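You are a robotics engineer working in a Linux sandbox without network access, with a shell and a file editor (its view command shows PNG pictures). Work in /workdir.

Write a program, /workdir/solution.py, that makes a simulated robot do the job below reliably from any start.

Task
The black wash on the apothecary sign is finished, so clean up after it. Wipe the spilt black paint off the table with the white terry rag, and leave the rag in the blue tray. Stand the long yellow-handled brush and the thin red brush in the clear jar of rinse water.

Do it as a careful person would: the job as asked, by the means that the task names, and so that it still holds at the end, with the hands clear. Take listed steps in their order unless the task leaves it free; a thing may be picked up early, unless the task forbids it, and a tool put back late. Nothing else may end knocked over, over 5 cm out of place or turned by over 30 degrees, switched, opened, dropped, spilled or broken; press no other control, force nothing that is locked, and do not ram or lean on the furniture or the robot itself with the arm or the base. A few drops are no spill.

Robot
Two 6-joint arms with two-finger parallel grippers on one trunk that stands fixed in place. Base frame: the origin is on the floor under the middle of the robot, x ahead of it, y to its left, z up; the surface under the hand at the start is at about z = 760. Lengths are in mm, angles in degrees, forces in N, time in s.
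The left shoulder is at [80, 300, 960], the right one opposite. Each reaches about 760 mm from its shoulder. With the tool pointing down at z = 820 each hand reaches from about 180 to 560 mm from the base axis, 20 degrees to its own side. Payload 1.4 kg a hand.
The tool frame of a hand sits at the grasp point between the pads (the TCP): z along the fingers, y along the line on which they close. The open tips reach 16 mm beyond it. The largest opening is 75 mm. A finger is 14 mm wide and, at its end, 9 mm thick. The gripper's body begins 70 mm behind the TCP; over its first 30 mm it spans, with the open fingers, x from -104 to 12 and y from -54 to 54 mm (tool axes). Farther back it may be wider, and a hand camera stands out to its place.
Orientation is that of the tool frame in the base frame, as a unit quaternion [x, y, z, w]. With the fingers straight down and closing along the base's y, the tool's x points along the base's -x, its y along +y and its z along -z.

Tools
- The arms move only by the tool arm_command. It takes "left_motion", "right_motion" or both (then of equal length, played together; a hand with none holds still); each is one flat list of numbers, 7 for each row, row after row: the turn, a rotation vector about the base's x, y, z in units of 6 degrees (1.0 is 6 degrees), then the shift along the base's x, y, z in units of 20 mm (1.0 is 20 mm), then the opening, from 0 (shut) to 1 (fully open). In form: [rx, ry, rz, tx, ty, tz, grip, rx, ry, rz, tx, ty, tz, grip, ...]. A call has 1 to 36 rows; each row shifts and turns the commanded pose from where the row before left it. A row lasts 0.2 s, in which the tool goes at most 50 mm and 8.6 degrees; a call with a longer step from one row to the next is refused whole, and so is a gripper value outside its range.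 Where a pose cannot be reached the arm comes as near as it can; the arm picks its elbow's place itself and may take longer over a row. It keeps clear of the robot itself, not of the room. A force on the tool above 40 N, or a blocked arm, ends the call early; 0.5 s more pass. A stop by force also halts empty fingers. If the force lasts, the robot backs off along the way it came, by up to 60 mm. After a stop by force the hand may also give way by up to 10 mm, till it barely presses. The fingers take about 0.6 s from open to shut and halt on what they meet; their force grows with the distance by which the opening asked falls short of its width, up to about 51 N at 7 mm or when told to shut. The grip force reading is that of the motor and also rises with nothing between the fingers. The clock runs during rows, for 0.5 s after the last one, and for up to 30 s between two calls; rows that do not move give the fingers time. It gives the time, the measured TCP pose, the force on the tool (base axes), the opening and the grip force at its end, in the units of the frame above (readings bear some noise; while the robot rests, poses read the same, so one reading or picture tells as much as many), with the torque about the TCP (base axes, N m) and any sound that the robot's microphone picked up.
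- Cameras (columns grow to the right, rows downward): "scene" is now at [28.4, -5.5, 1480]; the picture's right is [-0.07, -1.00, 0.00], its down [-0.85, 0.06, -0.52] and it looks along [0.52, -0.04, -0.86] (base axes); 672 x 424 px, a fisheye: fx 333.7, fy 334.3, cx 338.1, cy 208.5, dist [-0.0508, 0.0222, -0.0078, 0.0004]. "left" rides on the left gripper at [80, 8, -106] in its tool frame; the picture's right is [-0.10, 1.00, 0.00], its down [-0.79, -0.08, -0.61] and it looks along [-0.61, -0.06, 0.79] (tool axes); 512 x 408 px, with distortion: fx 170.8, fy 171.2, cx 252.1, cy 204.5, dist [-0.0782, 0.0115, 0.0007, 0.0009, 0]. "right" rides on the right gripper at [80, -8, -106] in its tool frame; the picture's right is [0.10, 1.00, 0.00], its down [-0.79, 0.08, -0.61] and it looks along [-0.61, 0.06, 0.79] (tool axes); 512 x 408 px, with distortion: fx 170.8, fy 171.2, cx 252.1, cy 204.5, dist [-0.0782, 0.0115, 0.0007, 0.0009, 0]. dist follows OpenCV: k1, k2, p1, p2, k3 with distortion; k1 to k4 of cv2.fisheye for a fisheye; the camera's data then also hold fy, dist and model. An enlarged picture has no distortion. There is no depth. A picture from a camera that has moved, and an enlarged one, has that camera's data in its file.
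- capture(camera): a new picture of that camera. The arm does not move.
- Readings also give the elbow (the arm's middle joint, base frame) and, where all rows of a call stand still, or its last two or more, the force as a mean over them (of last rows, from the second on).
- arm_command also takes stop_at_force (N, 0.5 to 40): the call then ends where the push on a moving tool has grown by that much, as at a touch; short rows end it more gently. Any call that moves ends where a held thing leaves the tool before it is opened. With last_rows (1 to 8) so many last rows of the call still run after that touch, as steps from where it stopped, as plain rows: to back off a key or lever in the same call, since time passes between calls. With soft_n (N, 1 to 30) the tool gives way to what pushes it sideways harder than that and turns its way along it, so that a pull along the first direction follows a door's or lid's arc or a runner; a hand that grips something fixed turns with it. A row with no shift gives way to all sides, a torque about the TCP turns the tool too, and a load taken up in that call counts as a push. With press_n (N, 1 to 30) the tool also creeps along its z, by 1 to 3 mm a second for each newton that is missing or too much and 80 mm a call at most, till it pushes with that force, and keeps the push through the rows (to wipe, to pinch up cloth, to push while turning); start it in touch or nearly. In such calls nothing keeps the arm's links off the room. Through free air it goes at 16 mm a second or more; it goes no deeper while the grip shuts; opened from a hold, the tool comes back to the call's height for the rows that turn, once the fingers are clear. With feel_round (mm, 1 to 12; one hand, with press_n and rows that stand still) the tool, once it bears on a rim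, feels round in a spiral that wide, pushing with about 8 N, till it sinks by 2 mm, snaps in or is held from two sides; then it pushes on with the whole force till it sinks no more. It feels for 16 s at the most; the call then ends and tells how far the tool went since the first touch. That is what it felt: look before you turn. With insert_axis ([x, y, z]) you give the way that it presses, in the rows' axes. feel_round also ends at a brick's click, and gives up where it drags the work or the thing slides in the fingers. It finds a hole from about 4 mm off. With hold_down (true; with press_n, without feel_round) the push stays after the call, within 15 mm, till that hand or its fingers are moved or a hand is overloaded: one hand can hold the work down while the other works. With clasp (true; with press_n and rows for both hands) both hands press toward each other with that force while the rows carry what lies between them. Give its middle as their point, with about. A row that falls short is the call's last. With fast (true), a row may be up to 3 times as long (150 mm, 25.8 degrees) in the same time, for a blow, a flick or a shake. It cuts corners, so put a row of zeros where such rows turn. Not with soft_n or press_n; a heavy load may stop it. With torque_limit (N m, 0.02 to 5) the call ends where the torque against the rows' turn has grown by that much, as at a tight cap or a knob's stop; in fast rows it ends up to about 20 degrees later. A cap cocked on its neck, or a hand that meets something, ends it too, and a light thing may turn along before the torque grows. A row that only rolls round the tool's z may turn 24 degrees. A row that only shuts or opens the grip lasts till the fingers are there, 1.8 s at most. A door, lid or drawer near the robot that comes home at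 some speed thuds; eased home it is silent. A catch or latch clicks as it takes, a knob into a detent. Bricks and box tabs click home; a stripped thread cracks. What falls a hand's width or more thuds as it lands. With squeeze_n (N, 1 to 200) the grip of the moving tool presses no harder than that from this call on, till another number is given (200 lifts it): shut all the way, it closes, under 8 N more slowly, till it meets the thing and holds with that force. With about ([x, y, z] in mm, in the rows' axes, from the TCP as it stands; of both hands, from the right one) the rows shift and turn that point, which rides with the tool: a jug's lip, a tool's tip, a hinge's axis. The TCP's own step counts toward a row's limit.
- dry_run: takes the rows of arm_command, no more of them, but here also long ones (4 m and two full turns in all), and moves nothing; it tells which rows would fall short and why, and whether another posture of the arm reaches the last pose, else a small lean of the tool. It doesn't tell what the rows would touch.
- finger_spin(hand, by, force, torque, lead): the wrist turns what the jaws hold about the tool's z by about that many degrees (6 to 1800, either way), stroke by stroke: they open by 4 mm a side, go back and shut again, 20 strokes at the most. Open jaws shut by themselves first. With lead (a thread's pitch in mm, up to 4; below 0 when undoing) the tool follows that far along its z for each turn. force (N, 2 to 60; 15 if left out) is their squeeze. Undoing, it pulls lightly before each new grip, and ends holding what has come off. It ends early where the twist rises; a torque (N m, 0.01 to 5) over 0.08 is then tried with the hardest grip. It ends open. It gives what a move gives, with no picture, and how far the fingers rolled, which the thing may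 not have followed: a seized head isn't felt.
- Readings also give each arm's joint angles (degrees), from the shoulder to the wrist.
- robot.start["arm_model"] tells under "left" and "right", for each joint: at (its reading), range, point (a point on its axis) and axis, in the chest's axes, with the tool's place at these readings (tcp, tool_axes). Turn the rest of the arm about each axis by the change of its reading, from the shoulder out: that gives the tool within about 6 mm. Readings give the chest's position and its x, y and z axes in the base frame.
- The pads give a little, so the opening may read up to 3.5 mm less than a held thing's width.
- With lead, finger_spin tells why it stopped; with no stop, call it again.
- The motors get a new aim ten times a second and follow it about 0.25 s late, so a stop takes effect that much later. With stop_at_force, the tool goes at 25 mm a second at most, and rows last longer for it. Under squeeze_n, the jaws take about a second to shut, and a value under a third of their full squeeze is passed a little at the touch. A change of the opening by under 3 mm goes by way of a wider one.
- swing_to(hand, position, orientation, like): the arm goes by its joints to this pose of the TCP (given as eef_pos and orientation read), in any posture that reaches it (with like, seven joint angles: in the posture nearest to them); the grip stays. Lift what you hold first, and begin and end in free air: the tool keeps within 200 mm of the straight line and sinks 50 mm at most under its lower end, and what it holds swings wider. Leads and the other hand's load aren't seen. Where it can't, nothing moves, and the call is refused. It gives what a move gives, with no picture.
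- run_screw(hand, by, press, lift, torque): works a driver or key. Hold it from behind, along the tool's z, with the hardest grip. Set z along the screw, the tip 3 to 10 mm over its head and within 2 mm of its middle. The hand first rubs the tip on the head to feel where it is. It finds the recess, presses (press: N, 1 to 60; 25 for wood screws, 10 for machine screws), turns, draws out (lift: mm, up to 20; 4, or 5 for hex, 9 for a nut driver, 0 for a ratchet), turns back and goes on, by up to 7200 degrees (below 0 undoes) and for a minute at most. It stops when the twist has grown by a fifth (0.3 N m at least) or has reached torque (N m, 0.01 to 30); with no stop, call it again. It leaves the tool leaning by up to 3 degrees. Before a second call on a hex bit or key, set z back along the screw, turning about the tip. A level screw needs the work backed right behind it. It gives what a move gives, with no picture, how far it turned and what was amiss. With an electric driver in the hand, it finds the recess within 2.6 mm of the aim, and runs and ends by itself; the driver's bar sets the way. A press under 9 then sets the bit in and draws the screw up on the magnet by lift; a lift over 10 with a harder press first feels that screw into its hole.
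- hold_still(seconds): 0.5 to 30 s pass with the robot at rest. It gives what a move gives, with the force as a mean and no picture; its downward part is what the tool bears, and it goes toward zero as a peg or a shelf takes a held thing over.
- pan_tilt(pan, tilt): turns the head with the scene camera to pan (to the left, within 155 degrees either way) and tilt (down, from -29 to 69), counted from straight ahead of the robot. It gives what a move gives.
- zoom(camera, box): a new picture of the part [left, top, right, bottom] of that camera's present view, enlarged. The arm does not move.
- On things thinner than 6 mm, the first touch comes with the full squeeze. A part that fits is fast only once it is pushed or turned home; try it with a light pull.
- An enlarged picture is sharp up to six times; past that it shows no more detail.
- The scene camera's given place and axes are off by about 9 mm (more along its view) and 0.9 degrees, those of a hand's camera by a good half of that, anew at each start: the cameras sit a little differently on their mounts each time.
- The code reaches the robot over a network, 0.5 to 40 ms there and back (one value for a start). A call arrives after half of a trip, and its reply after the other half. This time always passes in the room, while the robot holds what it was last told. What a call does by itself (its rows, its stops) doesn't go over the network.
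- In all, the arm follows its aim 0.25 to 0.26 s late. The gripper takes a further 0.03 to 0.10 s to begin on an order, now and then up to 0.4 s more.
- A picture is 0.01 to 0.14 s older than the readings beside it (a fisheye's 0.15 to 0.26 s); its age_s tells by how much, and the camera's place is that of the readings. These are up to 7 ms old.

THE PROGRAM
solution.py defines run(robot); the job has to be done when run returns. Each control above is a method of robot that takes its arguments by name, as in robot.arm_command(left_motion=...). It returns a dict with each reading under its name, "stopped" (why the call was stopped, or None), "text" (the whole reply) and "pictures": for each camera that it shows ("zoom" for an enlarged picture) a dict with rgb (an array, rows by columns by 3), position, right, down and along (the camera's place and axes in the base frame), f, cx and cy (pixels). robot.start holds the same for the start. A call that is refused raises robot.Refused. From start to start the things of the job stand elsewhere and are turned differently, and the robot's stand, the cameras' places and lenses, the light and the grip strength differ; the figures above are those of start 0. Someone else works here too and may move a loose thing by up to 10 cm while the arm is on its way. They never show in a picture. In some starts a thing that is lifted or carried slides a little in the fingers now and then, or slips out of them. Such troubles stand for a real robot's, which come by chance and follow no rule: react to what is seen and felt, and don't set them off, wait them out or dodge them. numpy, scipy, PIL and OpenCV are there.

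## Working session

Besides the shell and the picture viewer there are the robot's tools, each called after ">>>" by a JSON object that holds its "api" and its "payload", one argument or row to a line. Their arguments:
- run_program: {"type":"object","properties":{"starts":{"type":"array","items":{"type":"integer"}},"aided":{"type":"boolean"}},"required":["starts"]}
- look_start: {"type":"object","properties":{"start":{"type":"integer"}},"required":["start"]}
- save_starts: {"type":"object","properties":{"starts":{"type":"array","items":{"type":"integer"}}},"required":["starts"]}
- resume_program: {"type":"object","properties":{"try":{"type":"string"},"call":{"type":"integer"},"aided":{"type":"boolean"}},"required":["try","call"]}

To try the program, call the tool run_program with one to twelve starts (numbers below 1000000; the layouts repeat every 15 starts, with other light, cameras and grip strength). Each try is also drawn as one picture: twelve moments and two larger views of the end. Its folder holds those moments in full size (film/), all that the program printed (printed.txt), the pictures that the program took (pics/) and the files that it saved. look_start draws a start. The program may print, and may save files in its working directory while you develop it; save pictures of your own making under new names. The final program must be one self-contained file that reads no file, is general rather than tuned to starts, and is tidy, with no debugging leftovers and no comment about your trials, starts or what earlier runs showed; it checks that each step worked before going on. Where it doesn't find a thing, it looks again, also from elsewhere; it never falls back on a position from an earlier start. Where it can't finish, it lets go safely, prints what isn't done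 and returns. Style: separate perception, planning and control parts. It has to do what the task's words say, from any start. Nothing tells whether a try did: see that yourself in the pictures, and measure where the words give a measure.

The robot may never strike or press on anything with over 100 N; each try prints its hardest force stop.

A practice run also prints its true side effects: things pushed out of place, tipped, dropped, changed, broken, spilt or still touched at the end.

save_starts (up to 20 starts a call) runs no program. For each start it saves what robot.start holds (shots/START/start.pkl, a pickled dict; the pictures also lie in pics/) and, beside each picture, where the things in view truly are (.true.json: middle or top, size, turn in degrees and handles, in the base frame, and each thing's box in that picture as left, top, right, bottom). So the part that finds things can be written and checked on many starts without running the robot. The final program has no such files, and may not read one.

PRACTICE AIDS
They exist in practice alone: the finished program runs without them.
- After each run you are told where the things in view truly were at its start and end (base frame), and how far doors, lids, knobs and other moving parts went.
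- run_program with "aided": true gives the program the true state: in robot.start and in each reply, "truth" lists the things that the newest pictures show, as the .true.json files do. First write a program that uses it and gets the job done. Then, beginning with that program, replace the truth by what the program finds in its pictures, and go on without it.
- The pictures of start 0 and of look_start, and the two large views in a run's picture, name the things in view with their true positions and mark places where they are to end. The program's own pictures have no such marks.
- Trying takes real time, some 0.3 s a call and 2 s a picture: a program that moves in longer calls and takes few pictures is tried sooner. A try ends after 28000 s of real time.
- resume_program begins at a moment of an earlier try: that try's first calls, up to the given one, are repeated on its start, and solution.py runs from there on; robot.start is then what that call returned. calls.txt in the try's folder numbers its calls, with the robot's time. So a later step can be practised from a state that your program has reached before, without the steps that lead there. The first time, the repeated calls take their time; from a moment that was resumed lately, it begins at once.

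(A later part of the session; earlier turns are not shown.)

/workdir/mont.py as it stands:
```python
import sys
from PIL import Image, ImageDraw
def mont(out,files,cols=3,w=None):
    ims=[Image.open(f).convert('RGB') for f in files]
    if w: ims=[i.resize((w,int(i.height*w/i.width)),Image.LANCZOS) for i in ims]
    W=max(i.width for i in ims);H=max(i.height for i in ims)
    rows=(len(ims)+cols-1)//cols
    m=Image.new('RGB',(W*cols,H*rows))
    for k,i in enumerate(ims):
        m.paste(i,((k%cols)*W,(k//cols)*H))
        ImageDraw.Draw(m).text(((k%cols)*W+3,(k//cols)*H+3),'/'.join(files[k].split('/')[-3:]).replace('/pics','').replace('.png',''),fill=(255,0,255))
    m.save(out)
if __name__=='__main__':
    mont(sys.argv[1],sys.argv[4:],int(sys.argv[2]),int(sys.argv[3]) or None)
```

View /workdir/runs/010_start6/film.png

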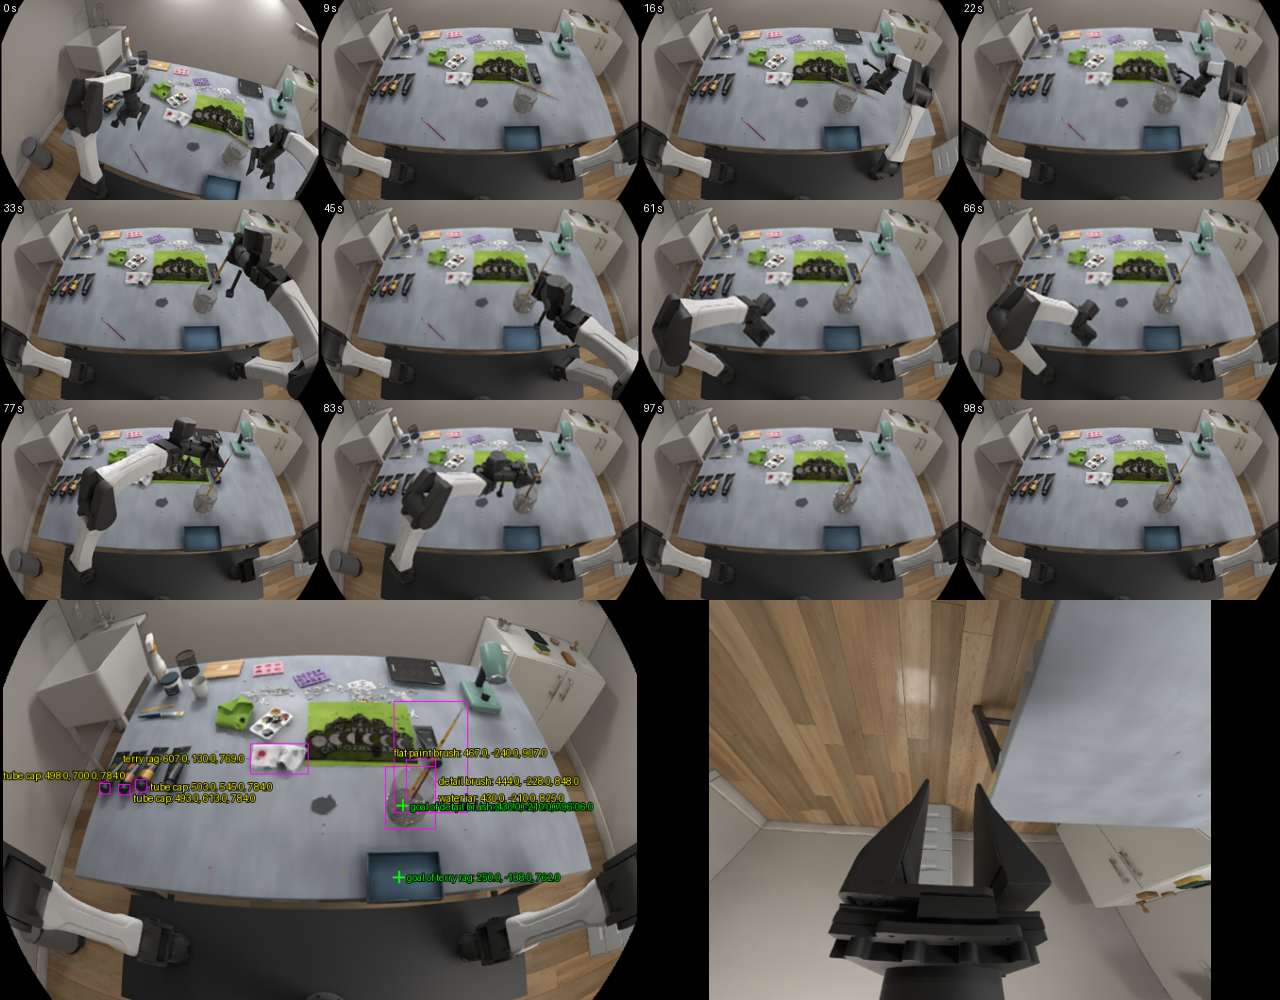

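```bash
cd /workdir && grep -v "truth terry\|truth sorting" runs/010_start6/log.txt | cut -c1-170; tail -12 runs/010_start7/log.txt | cut -c1-170
```

```text
     truth flat paint brush {'centre': [538.0, -296.0, 767.0], 'yaw': 63.0, 'tilt': 11, 'foot_top_z': [756.0, 779.0]}
     truth water jar {'centre': [430.0, -210.0, 825.0], 'yaw': -90.0, 'tilt': 0, 'foot_top_z': [760.0, 890.0]}
     truth detail brush {'centre': [303.0, 241.0, 763.0], 'yaw': 50.0, 'tilt': 0, 'foot_top_z': [760.0, 766.0]}
== survey
== clear_view
    plan_route -> array(2, 6)
  #3 t=6 left travel at [ 86.7 605.7 947. ] tipz 931.2 lag [-0.   0.4 -1.5] [-0.1  0.1 -0.1] w 75.0 F [0.1, 4.2, 0.6]
    plan_route -> array(2, 6)
  #4 t=9 right travel at [  86.  -603.7  947.8] tipz 932.0 lag [-0.7  1.6 -0.7] [-0.1  0.2 -0.1] w 75.2 F [0.6, -1.2, -0.2]
  #5 capture {'camera': 'scene'}
  #6 zoom {'camera': 'scene', 'box': [102, 91, 366, 355]}
  #7 zoom {'camera': 'scene', 'box': [310, 91, 573, 355]}
    jar_guesses -> [[ 432. -222.  760.]]
== locate_jar [[ 432. -222.  760.]]
  #8 zoom {'camera': 'scene', 'box': [377, 155, 486, 264]}
    fit_jar -> [ 427. -218.  760.]
    find_standing_brush yellow brush -> None
    find_standing_brush red brush -> None
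    find_tray -> [[ 249.2 -199.8  760. ], [0. 1. 0.]]
    find_spill -> Patch([452.7  -3.3 760. ] az 113 n 1219)
    find_rag -> Patch([616.  133.3 760. ] az 87 n 5943)
    find_lying_brush yellow brush -> Stick(tip [ 626.8 -157.   767. ] dir [47.3 88.1  0. ] az 62 scale 1.04 match 0.98)
    find_lying_brush red brush -> Stick(tip [359.1 317.5 763. ] dir [63.7 77.1  0. ] az 50 scale 1.04 match 0.99)
== take_brush yellow brush
    plan_brush yellow brush Stick(tip [ 626.8 -157.   767. ] dir [47.3 88.1  0. ] az 62 scale 1.04 match 0.98) -> Move(right cost 0.61 p [ 528.9 -339.2  775.7] q [-14.   
== approach Move(right cost 0.61 p [ 528.9 -339.2  775.7] q [-14.   50.2  83.5  43.3  11.6 104.6]) 40.0
    plan_route -> array(2, 6)
  #9 t=16 right travel at [ 519.  -349.3  831.2] tipz 815.5 lag [-4.5 -0.1  1.8] [-0.4  0.1  0. ] w 40.0 F [-6.8, 1.2, 0.1]
== expect_unmoved yellow brush jar
  #10 capture {'camera': 'scene'}
    has_moved -> False
    has_moved -> False
  #11 capture {'camera': 'right'}
    find_handle yellow brush Stick(tip [ 626.8 -157.   767. ] dir [47.3 88.1  0. ] az 62 scale 1.04 match 0.98) -> [[ 512.6 -332.5  767. ], [0.4 0.9 0. ]]
  #12 t=18 right glide at [ 516.3 -335.2  801.9] tipz 786.2 lag [ 3.7 -2.7  6.2] [-0.2 -0.4 -0.6] w 40.0 F [-0.1, -1.1, 1.8]
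  #16 t=20 right lower at [ 513.3 -332.6  777.6] tipz 761.9 lag [ 2.1 -2.2  9.9] [-0.3 -0.1 -0.2] w 40.0 F [-3.1, -0.2, 5.1]
  #17 t=22 right set_opening at [ 517.2 -333.6  776.9] tipz 761.3 lag [ 6.  -3.2  9.2] [-0.4 -1.3 -0.5] w 18.1 F [0.5, -0.9, 4.1]
  #18 t=22 right lower at [ 517.  -333.4  776.4] tipz 760.8 lag [ 8.1 -3.6 15.7] [-0.5 -1.8 -0.4] w 18.1 F [-4.0, 0.7, 5.0]
     truth flat paint brush {'centre': [542.0, -298.0, 768.0], 'yaw': 64.0, 'tilt': 18, 'foot_top_z': [755.0, 780.0]}
  #19 t=24 right set_opening at [ 518.6 -333.9  776.3] tipz 760.7 lag [ 9.7 -4.1 15.6] [-0.6 -2.2  0.1] w 7.4 F [-8.3, 1.6, 6.1]
     truth flat paint brush {'centre': [528.0, -303.0, 830.0], 'yaw': 63.0, 'tilt': 15, 'foot_top_z': [819.0, 841.0]}
  #20 t=26 right glide at [ 504.5 -341.6  840.9] tipz 825.3 lag [-3.7  1.4 -8.5] [0.5 1.1 0. ] w 7.4 F [-0.4, -0.4, -1.3]
== stand_brush right
    plan_stand yellow brush Stick(tip [200.5   0.   51.5] dir [97.8 -0.  20.8] az -0 scale 1.04 match 0.98) -> Move(right cost 0.16 p [ 430.  -234.   970.7] q [ 21.1 -14.
== approach Move(right cost 0.16 p [ 430.  -234.   970.7] q [ 21.1 -14.1 148.3 -23.9 -29.7  16.3])
    plan_route -> array(3, 6)
     truth flat paint brush {'centre': [443.0, -236.0, 1076.0], 'yaw': 121.0, 'tilt': 85, 'foot_top_z': [913.0, 1239.0]}
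  #21 t=33 right travel at [ 435.1 -241.5 1128.5] tipz 1123.5 lag [ 0.9 -1.1 -2.2] [ 0.   0.8 -0.1] w 7.4 F [3.8, 0.9, 2.2]
  #22 zoom {'camera': 'scene', 'box': [344, 19, 585, 261]}
    find_carried_brush yellow brush Stick(tip [ 425. -219.  923.] dir [ -8.9  11.7 -98.9] az 127 scale 1.04 match 0.98) -> Stick(tip [ 425.8 -216.5  918.7] dir [ -6.9  15
    plan_stand yellow brush Stick(tip [204.7   2.1  53.2] dir [97.5  3.6 22.1] az 2 scale 1.0 match 1.00) -> Move(right cost 0.16 p [ 433.5 -229.5  975.5] q [ 21.9 -13.5 
== expect_unmoved jar
  #23 capture {'camera': 'scene'}
    has_moved -> False
     truth flat paint brush {'centre': [443.0, -232.0, 1081.0], 'yaw': 125.0, 'tilt': 85, 'foot_top_z': [918.0, 1245.0]}
  #24 t=34 right glide at [ 435.8 -236.8 1133.4] tipz 1128.4 lag [-1.1 -1.9 -4.3] [0.6 0.4 0.1] w 7.4 F [-2.3, -2.5, -2.1]
     truth flat paint brush {'centre': [444.0, -230.0, 1020.0], 'yaw': 130.0, 'tilt': 84, 'foot_top_z': [856.0, 1183.0]}
  #25 t=36 right glide at [ 436.6 -233.9 1071.7] tipz 1066.6 lag [ 0.6 -0.5  0.2] [-0.1  0.1  0.3] w 7.4 F [2.2, -0.8, 3.5]
     truth flat paint brush {'centre': [443.0, -228.0, 957.0], 'yaw': 130.0, 'tilt': 84, 'foot_top_z': [793.0, 1120.0]}
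  #26 t=37 right glide at [ 435.7 -231.4 1008.8] tipz 1003.7 lag [ 1.9 -1.1  1.5] [-0.3  0.4  0.2] w 7.4 F [-1.4, -1.0, 2.3]
     truth flat paint brush {'centre': [442.0, -227.0, 950.0], 'yaw': 128.0, 'tilt': 84, 'foot_top_z': [786.0, 1113.0]}
     truth flat paint brush {'centre': [442.0, -227.0, 943.0], 'yaw': 128.0, 'tilt': 84, 'foot_top_z': [779.0, 1106.0]}
     truth flat paint brush {'centre': [441.0, -226.0, 936.0], 'yaw': 129.0, 'tilt': 84, 'foot_top_z': [772.0, 1099.0]}
     truth flat paint brush {'centre': [441.0, -226.0, 929.0], 'yaw': 128.0, 'tilt': 84, 'foot_top_z': [766.0, 1093.0]}
     truth flat paint brush {'centre': [442.0, -225.0, 927.0], 'yaw': 128.0, 'tilt': 84, 'foot_top_z': [763.0, 1091.0]}
  #31 t=41 right lower at [ 434.5 -229.8  978.9] tipz 974.0 lag [ 2.7 -1.1  6.6] [-0.  -0.5  0.1] w 7.4 F [-1.0, 0.1, 3.7]
  #32 zoom {'camera': 'scene', 'box': [375, 143, 493, 261]}
     truth flat paint brush {'centre': [465.0, -242.0, 907.0], 'yaw': 136.0, 'tilt': 68, 'foot_top_z': [762.0, 1052.0]}
  #33 t=42 right set_opening at [ 434.5 -229.5  976.3] tipz 971.4 lag [ 2.7 -0.8  4. ] [-0.1 -0.4  0. ] w 36.5 F [-0.1, -0.4, 2.1]
  #34 t=45 right glide at [ 373.5 -219.1 1011.4] tipz 1006.4 lag [ 2.6 -1.1 -1.2] [-0.2 -0.   0.1] w 36.5 F [1.2, 0.1, -1.2]
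== survey
== clear_view
    plan_route -> array(3, 6)
  #35 t=49 right travel at [  89.3 -606.1  946.8] tipz 931.0 lag [ 2.6 -0.8 -1.7] [-0.5  0.3  0.3] w 36.5 F [-0.9, 3.8, -1.7]
  #36 capture {'camera': 'scene'}
  #37 zoom {'camera': 'scene', 'box': [102, 91, 366, 355]}
  #38 zoom {'camera': 'scene', 'box': [310, 91, 573, 355]}
    jar_guesses -> [[ 429. -219.  760.]]
== locate_jar [[ 429. -219.  760.]]
  #39 zoom {'camera': 'scene', 'box': [376, 156, 485, 265]}
    fit_jar -> [ 427. -218.  760.]
    find_standing_brush yellow brush -> Stick(tip [ 409. -188.  765.] dir [-35.2  37.2 -85.9] az 133 scale 1.0 match 0.99)
    find_standing_brush red brush -> Stick(tip [ 433. -218.  765.] dir [-20.9  18.5 -96. ] az 138 scale 1.0 match 0.90)
    find_tray -> [[ 249.2 -199.9  760. ], [0. 1. 0.]]
    find_rag -> Patch([615.9 133.3 760. ] az 87 n 5940)
    find_lying_brush yellow brush -> None
    find_lying_brush red brush -> Stick(tip [358.5 316.9 763. ] dir [63.7 77.1  0. ] az 50 scale 1.04 match 0.99)
== take_brush red brush
    plan_brush red brush Stick(tip [358.5 316.9 763. ] dir [63.7 77.1  0. ] az 50 scale 1.04 match 0.99) -> Move(left cost 1.80 p [266.6 204.8 776. ] q [-36.   12.9 143.8
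== approach Move(left cost 1.80 p [266.6 204.8 776. ] q [-36.   12.9 143.8  25.8   0.2  93.6]) 40.0
    plan_route -> array(3, 6)
  #40 t=60 left travel at [269.5 202.8 832.7] tipz 816.7 lag [ 1.  -0.4  1.8] [-0.  -0.4  0.4] w 40.0 F [1.1, 0.1, 1.5]
== expect_unmoved red brush jar
  #41 capture {'camera': 'scene'}
    has_moved -> False
    has_moved -> False
  #42 capture {'camera': 'left'}
    find_handle red brush Stick(tip [358.5 316.9 763. ] dir [63.7 77.1  0. ] az 50 scale 1.04 match 0.99) -> [[273.4 199.1 763. ], [0.6 0.8 0. ]]
  #43 t=62 left glide at [274.7 198.4 798.6] tipz 782.6 lag [ 0.8 -0.4  2.6] [-0.  -0.4  0.2] w 40.0 F [0.1, 0.3, 2.7]
  #47 t=65 left lower at [274.6 198.1 777.7] tipz 761.7 lag [ 2.4 -1.4  9.7] [ 0.1 -0.5  0.1] w 39.6 F [-2.5, 1.4, 14.6]
     truth detail brush {'centre': [312.0, 234.0, 763.0], 'yaw': 58.0, 'tilt': 0, 'foot_top_z': [760.0, 766.0]}
  #48 t=66 left set_opening at [280.8 193.9 776.8] tipz 760.8 lag [ 8.6 -5.6  8.8] [-1.  -1.9  0.1] w 17.6 F [-1.3, 0.0, 10.2]
  #49 t=67 left lower at [280.9 194.  776.3] tipz 760.3 lag [12.2 -7.9 15.3] [-1.2 -2.8  0. ] w 17.6 F [-3.5, -0.9, 19.4]
     truth detail brush {'centre': [319.0, 229.0, 763.0], 'yaw': 50.0, 'tilt': 4, 'foot_top_z': [759.0, 767.0]}
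  #50 t=68 left set_opening at [285.8 189.8 775.9] tipz 759.9 lag [ 17.1 -12.1  14.9] [-1.8 -3.4 -0.2] w 3.5 F [-3.3, -0.9, 16.9]
     truth detail brush {'centre': [305.0, 240.0, 834.0], 'yaw': 50.0, 'tilt': 1, 'foot_top_z': [831.0, 837.0]}
  #51 t=71 left glide at [273.4 199.7 848.5] tipz 832.5 lag [-2.3  2.5 -2.4] [ 0.7  0.5 -0.2] w 3.5 F [-0.1, 0.0, -3.7]
== stand_brush left
    plan_stand red brush Stick(tip [145.   0.  13.] dir [100.  -0.   0.] az -0 scale 1.04 match 0.99) -> Move(left cost 1.46 p [ 427.  -217.6  915.4] q [-43.2  53.3  78.7
== approach Move(left cost 1.46 p [ 427.  -217.6  915.4] q [-43.2  53.3  78.7 -28.8 -52.1  10.4])
    plan_route -> array(3, 6)
     truth detail brush {'centre': [431.0, -222.0, 1016.0], 'yaw': 87.0, 'tilt': 80, 'foot_top_z': [927.0, 1106.0]}
  #52 t=77 left travel at [ 426.8 -222.3 1074.1] tipz 1071.8 lag [0.6 3.  3.7] [ 0.2 -0.3  0.6] w 3.5 F [-6.2, 5.7, -1.6]
  #53 zoom {'camera': 'scene', 'box': [367, 94, 534, 261]}
    find_carried_brush red brush Stick(tip [ 428.2 -214.5  928.7] dir [  1.8  14.2 -99. ] az 83 scale 1.04 match 0.99) -> Stick(tip [ 428.7 -214.1  931.8] dir [  2.8  15.
    plan_stand red brush Stick(tip [142.    0.5  12.1] dir [100.    0.9  -1.5] az 1 scale 1.06 match 0.97) -> Move(left cost 1.45 p [ 435.8 -211.3  926.8] q [-43.8  49.6 
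== expect_unmoved jar
  #54 capture {'camera': 'scene'}
    has_moved -> False
     truth detail brush {'centre': [442.0, -223.0, 998.0], 'yaw': 139.0, 'tilt': 82, 'foot_top_z': [909.0, 1087.0]}
  #55 t=78 left glide at [ 442.9 -219.7 1056.8] tipz 1055.3 lag [ 1.7 -0.5 -6.3] [ 0.8  0.  -0.1] w 3.5 F [8.8, -8.1, 2.1]
     truth detail brush {'centre': [440.0, -221.0, 1004.0], 'yaw': 142.0, 'tilt': 83, 'foot_top_z': [915.0, 1093.0]}
  #56 t=79 left glide at [ 441.4 -217.1 1062.8] tipz 1061.4 lag [ 1.1 -0.7 -8.2] [ 0.8  0.4 -0.1] w 3.5 F [8.1, -8.7, 1.2]
  #57 t=80 left glide at [ 441.9 -216.7 1062.8] tipz 1061.4 lag [  1.3  -1.1 -11.4] [ 0.9  0.8 -0.3] w 3.5 F [0.5, -0.3, -2.5]
     truth detail brush {'centre': [438.0, -219.0, 964.0], 'yaw': 142.0, 'tilt': 83, 'foot_top_z': [874.0, 1053.0]}
  #58 t=82 left glide at [ 438.8 -214.9 1021.2] tipz 1020.0 lag [-0.6 -0.7 10.4] [-0.4 -0.5 -0.3] w 3.5 F [0.0, -0.2, 2.4]
     truth flat paint brush {'centre': [467.0, -239.0, 907.0], 'yaw': 133.0, 'tilt': 61, 'foot_top_z': [761.0, 1053.0]}
     truth detail brush {'centre': [436.0, -217.0, 896.0], 'yaw': 140.0, 'tilt': 82, 'foot_top_z': [807.0, 986.0]}
  #59 t=84 left glide at [ 438.3 -212.5  953.8] tipz 952.5 lag [ 0.8 -0.8  9.5] [-0.5 -0.6 -0.2] w 3.5 F [-1.1, 0.5, -0.2]
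     truth detail brush {'centre': [436.0, -216.0, 891.0], 'yaw': 140.0, 'tilt': 82, 'foot_top_z': [802.0, 981.0]}
     truth flat paint brush {'centre': [466.0, -240.0, 907.0], 'yaw': 132.0, 'tilt': 61, 'foot_top_z': [761.0, 1053.0]}
     truth detail brush {'centre': [435.0, -215.0, 882.0], 'yaw': 140.0, 'tilt': 82, 'foot_top_z': [793.0, 971.0]}
     truth detail brush {'centre': [435.0, -215.0, 875.0], 'yaw': 140.0, 'tilt': 82, 'foot_top_z': [786.0, 965.0]}
     truth detail brush {'centre': [435.0, -215.0, 869.0], 'yaw': 139.0, 'tilt': 82, 'foot_top_z': [779.0, 958.0]}
  #63 t=86 left lower at [ 436.3 -211.6  925.7] tipz 924.3 lag [ 1.  -1.4  9.4] [-0.3 -0.2 -0.4] w 3.5 F [0.7, -0.7, 1.6]
  #64 zoom {'camera': 'scene', 'box': [375, 143, 493, 261]}
     truth detail brush {'centre': [444.0, -228.0, 848.0], 'yaw': 134.0, 'tilt': 71, 'foot_top_z': [763.0, 933.0]}
  #65 t=88 left set_opening at [ 435.5 -210.9  923.1] tipz 921.7 lag [ 0.2 -0.7  6.8] [-0.2 -0.2 -0. ] w 36.3 F [0.2, 0.4, 1.0]
     truth flat paint brush {'centre': [467.0, -240.0, 907.0], 'yaw': 133.0, 'tilt': 61, 'foot_top_z': [761.0, 1052.0]}
  #66 t=90 left glide at [ 427.4 -148.2  935.2] tipz 933.5 lag [-1.3 -2.4 -7.1] [0.7 1.1 0.2] w 36.3 F [3.9, -4.1, -1.7]
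== survey
== clear_view
    plan_route -> array(2, 6)
  #67 t=97 left travel at [ 87.2 607.  945.4] tipz 929.5 lag [ 0.5  1.7 -3.1] [-0.5 -0.2 -0.2] w 36.3 F [2.1, 2.5, -1.1]
  #68 capture {'camera': 'scene'}
  #69 zoom {'camera': 'scene', 'box': [102, 91, 366, 355]}
  #70 zoom {'camera': 'scene', 'box': [310, 91, 573, 355]}
    jar_guesses -> [[ 426. -219.  760.]]
== locate_jar [[ 426. -219.  760.]]
  #71 zoom {'camera': 'scene', 'box': [376, 157, 485, 266]}
    fit_jar -> [ 427. -218.  760.]
    find_standing_brush yellow brush -> Stick(tip [ 409. -188.  765.] dir [-35.2  37.2 -85.9] az 133 scale 1.0 match 0.98)
    find_standing_brush red brush -> Stick(tip [ 427. -218.  765.] dir [-20.9  23.2 -95. ] az 132 scale 1.0 match 0.96)
    find_tray -> [[ 249.4 -200.1  760. ], [0. 1. 0.]]
    find_rag -> Patch([615.9 133.3 760. ] az 87 n 5939)
    find_lying_brush yellow brush -> None
    find_lying_brush red brush -> Stick(tip [ 612.7 -349.6  763. ] dir [ 81.5 -58.    0. ] az -35 scale 0.98 match 0.88)
  #20 t=26 right set_opening at [ 565.5 -378.7  777. ] tipz 761.4 lag [ 2.6 -1.3 23.3] [ 0.  -0.9  0.1] w 6.8 F [-6.9, 1.2, 6.6]
     truth flat paint brush {'centre': [577.0, -349.0, 818.0], 'yaw': 63.0, 'tilt': 19, 'foot_top_z': [776.0, 860.0]}
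  #21 t=28 right glide at [ 558.  -384.9  839.2] tipz 823.6 lag [ -1.8   4.3 -10.2] [0.5 1.  0.1] w 7.4 F [6.6, -2.4, -2.0]
== stand_brush right
    plan_stand yellow brush Stick(tip [200.5  -0.   51.5] dir [97.8  0.  20.8] az 0 scale 0.98 match 1.00) -> Move(right cost 0.24 p [ 373.6 -282.2  970.7] q [ 21.1 -29.6
== approach Move(right cost 0.24 p [ 373.6 -282.2  970.7] q [ 21.1 -29.6 156.1 -13.  -40.8  21.8])
    plan_route -> array(3, 6)
     truth flat paint brush {'centre': [389.0, -292.0, 1086.0], 'yaw': 21.0, 'tilt': 99, 'foot_top_z': [922.0, 1250.0]}
  #22 t=34 right travel at [ 375.6 -290.4 1129.1] tipz 1124.1 lag [-0.8 -1.  -1.6] [0.2 0.6 0.1] w 7.3 F [1.9, 0.6, 2.4]
  #23 zoom {'camera': 'scene', 'box': [380, 47, 611, 279]}
    find_carried_brush yellow brush Stick(tip [ 371.1 -266.4  923.5] dir [ -6.   13.2 -98.9] az 114 scale 0.98 match 1.00) -> None
!! setback in stand_brush the yellow brush isn't seen in the hand
```

```bash
cd /workdir && ls runs/010_start6/pics runs/010_start7/pics | grep png | tr '\n' ' '; sed -n '/take_brush yellow/,/stand_brush/p' runs/010_start7/log.txt | cut -c1-170; python3 mont.py view/a.png 4 420 runs/010_start7/pics/$(ls runs/010_start7/pics | grep zoom.png | tail -1) runs/010_start7/pics/*right.png runs/010_start6/pics/{011_right,022_zoom,032_zoom,039_zoom,042_left,053_zoom,064_zoom,071_zoom}.png 2>&1 | tail -1
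```

```text
000_left.png 000_right.png 000_scene.png 006_scene.png 007_zoom.png 008_zoom.png 009_zoom.png 012_scene.png 013_right.png 026_zoom.png 027_scene.png 037_zoom.png 042_scene.png 043_zoom.png 044_zoom.png 045_zoom.png 048_scene.png 049_left.png 062_zoom.png 063_scene.png 074_zoom.png 080_scene.png 081_zoom.png 082_zoom.png 083_zoom.png 000_left.png 000_right.png 000_scene.png 006_scene.png 007_zoom.png 008_zoom.png 009_zoom.png 012_scene.png 013_right.png 028_zoom.png == take_brush yellow brush
    plan_brush yellow brush Stick(tip [ 664.4 -197.5  767. ] dir [47.3 88.1  0. ] az 62 scale 0.98 match 1.00) -> Move(right cost 0.43 p [ 566.5 -379.7  775.7] q [-17.5  
== approach Move(right cost 0.43 p [ 566.5 -379.7  775.7] q [-17.5  61.3  61.7  54.6  11.8 101. ]) 40.0
    plan_route -> array(2, 6)
  #9 t=17 right travel at [ 559.9 -388.8  835.9] tipz 820.2 lag [-1.2  1.   6.5] [-0.6 -0.3  0.4] w 40.0 F [-5.5, 2.1, -0.4]
== expect_unmoved yellow brush jar
  #10 capture {'camera': 'scene'}
    has_moved -> False
    has_moved -> False
  #11 capture {'camera': 'right'}
    find_handle yellow brush Stick(tip [ 664.4 -197.5  767. ] dir [47.3 88.1  0. ] az 62 scale 0.98 match 1.00) -> [[ 564.8 -378.9  767. ], [0.4 0.9 0. ]]
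  #12 t=19 right glide at [ 567.9 -381.6  803.6] tipz 787.9 lag [ 3.1 -2.7  7.9] [-0.7 -0.7 -0.3] w 40.0 F [-5.2, 0.6, 2.1]
  #17 t=22 right lower at [ 564.8 -379.2  777.1] tipz 761.5 lag [ 2.3 -1.8 16.4] [-0.7 -0.7 -0.2] w 40.0 F [-4.1, 1.5, 4.7]
  #18 t=23 right set_opening at [ 564.1 -378.8  777.2] tipz 761.6 lag [ 1.6 -1.4 16.5] [-0.3 -0.8  0.1] w 18.0 F [-5.1, 0.2, 4.9]
  #19 t=24 right lower at [ 564.1 -378.7  776.7] tipz 761.1 lag [ 1.2 -1.3 23. ] [-0.2 -0.9  0.2] w 18.0 F [-7.6, 0.8, 8.0]
     truth flat paint brush {'centre': [586.0, -345.0, 767.0], 'yaw': 62.0, 'tilt': 12, 'foot_top_z': [756.0, 779.0]}
  #20 t=26 right set_opening at [ 565.5 -378.7  777. ] tipz 761.4 lag [ 2.6 -1.3 23.3] [ 0.  -0.9  0.1] w 6.8 F [-6.9, 1.2, 6.6]
     truth flat paint brush {'centre': [577.0, -349.0, 818.0], 'yaw': 63.0, 'tilt': 19, 'foot_top_z': [776.0, 860.0]}
  #21 t=28 right glide at [ 558.  -384.9  839.2] tipz 823.6 lag [ -1.8   4.3 -10.2] [0.5 1.  0.1] w 7.4 F [6.6, -2.4, -2.0]
== stand_brush right
FileNotFoundError: [Errno 2] No such file or directory: 'runs/010_start6/pics/011_right.png'
```

```bash
cd /workdir && python3 mont.py view/a.png 4 420 runs/010_start7/pics/{028_zoom,013_right}.png runs/010_start6/pics/{013_right,026_zoom,037_zoom,045_zoom,049_left,062_zoom,074_zoom,083_zoom}.png; head -30 runs/010_start6/calls.txt | cut -c1-120
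```

```text
1 1.2 s pan_tilt
2 2.2 s hold_still
3 5.6 s arm_command
4 8.7 s arm_command
5 8.7 s capture
6 8.7 s zoom
7 8.8 s zoom
8 9.0 s zoom
9 16.2 s arm_command
10 16.2 s capture
11 16.3 s capture
12 17.7 s arm_command
13 18.4 s arm_command
14 19.1 s arm_command
15 19.8 s arm_command
16 20.5 s arm_command
17 21.7 s arm_command
18 22.4 s arm_command
19 24.0 s arm_command
20 26.5 s arm_command
21 32.6 s arm_command
22 32.6 s zoom
23 32.8 s capture
24 33.5 s arm_command
25 35.5 s arm_command
26 37.4 s arm_command
27 38.1 s arm_command
28 38.8 s arm_command
29 39.5 s arm_command
30 40.2 s arm_command
```

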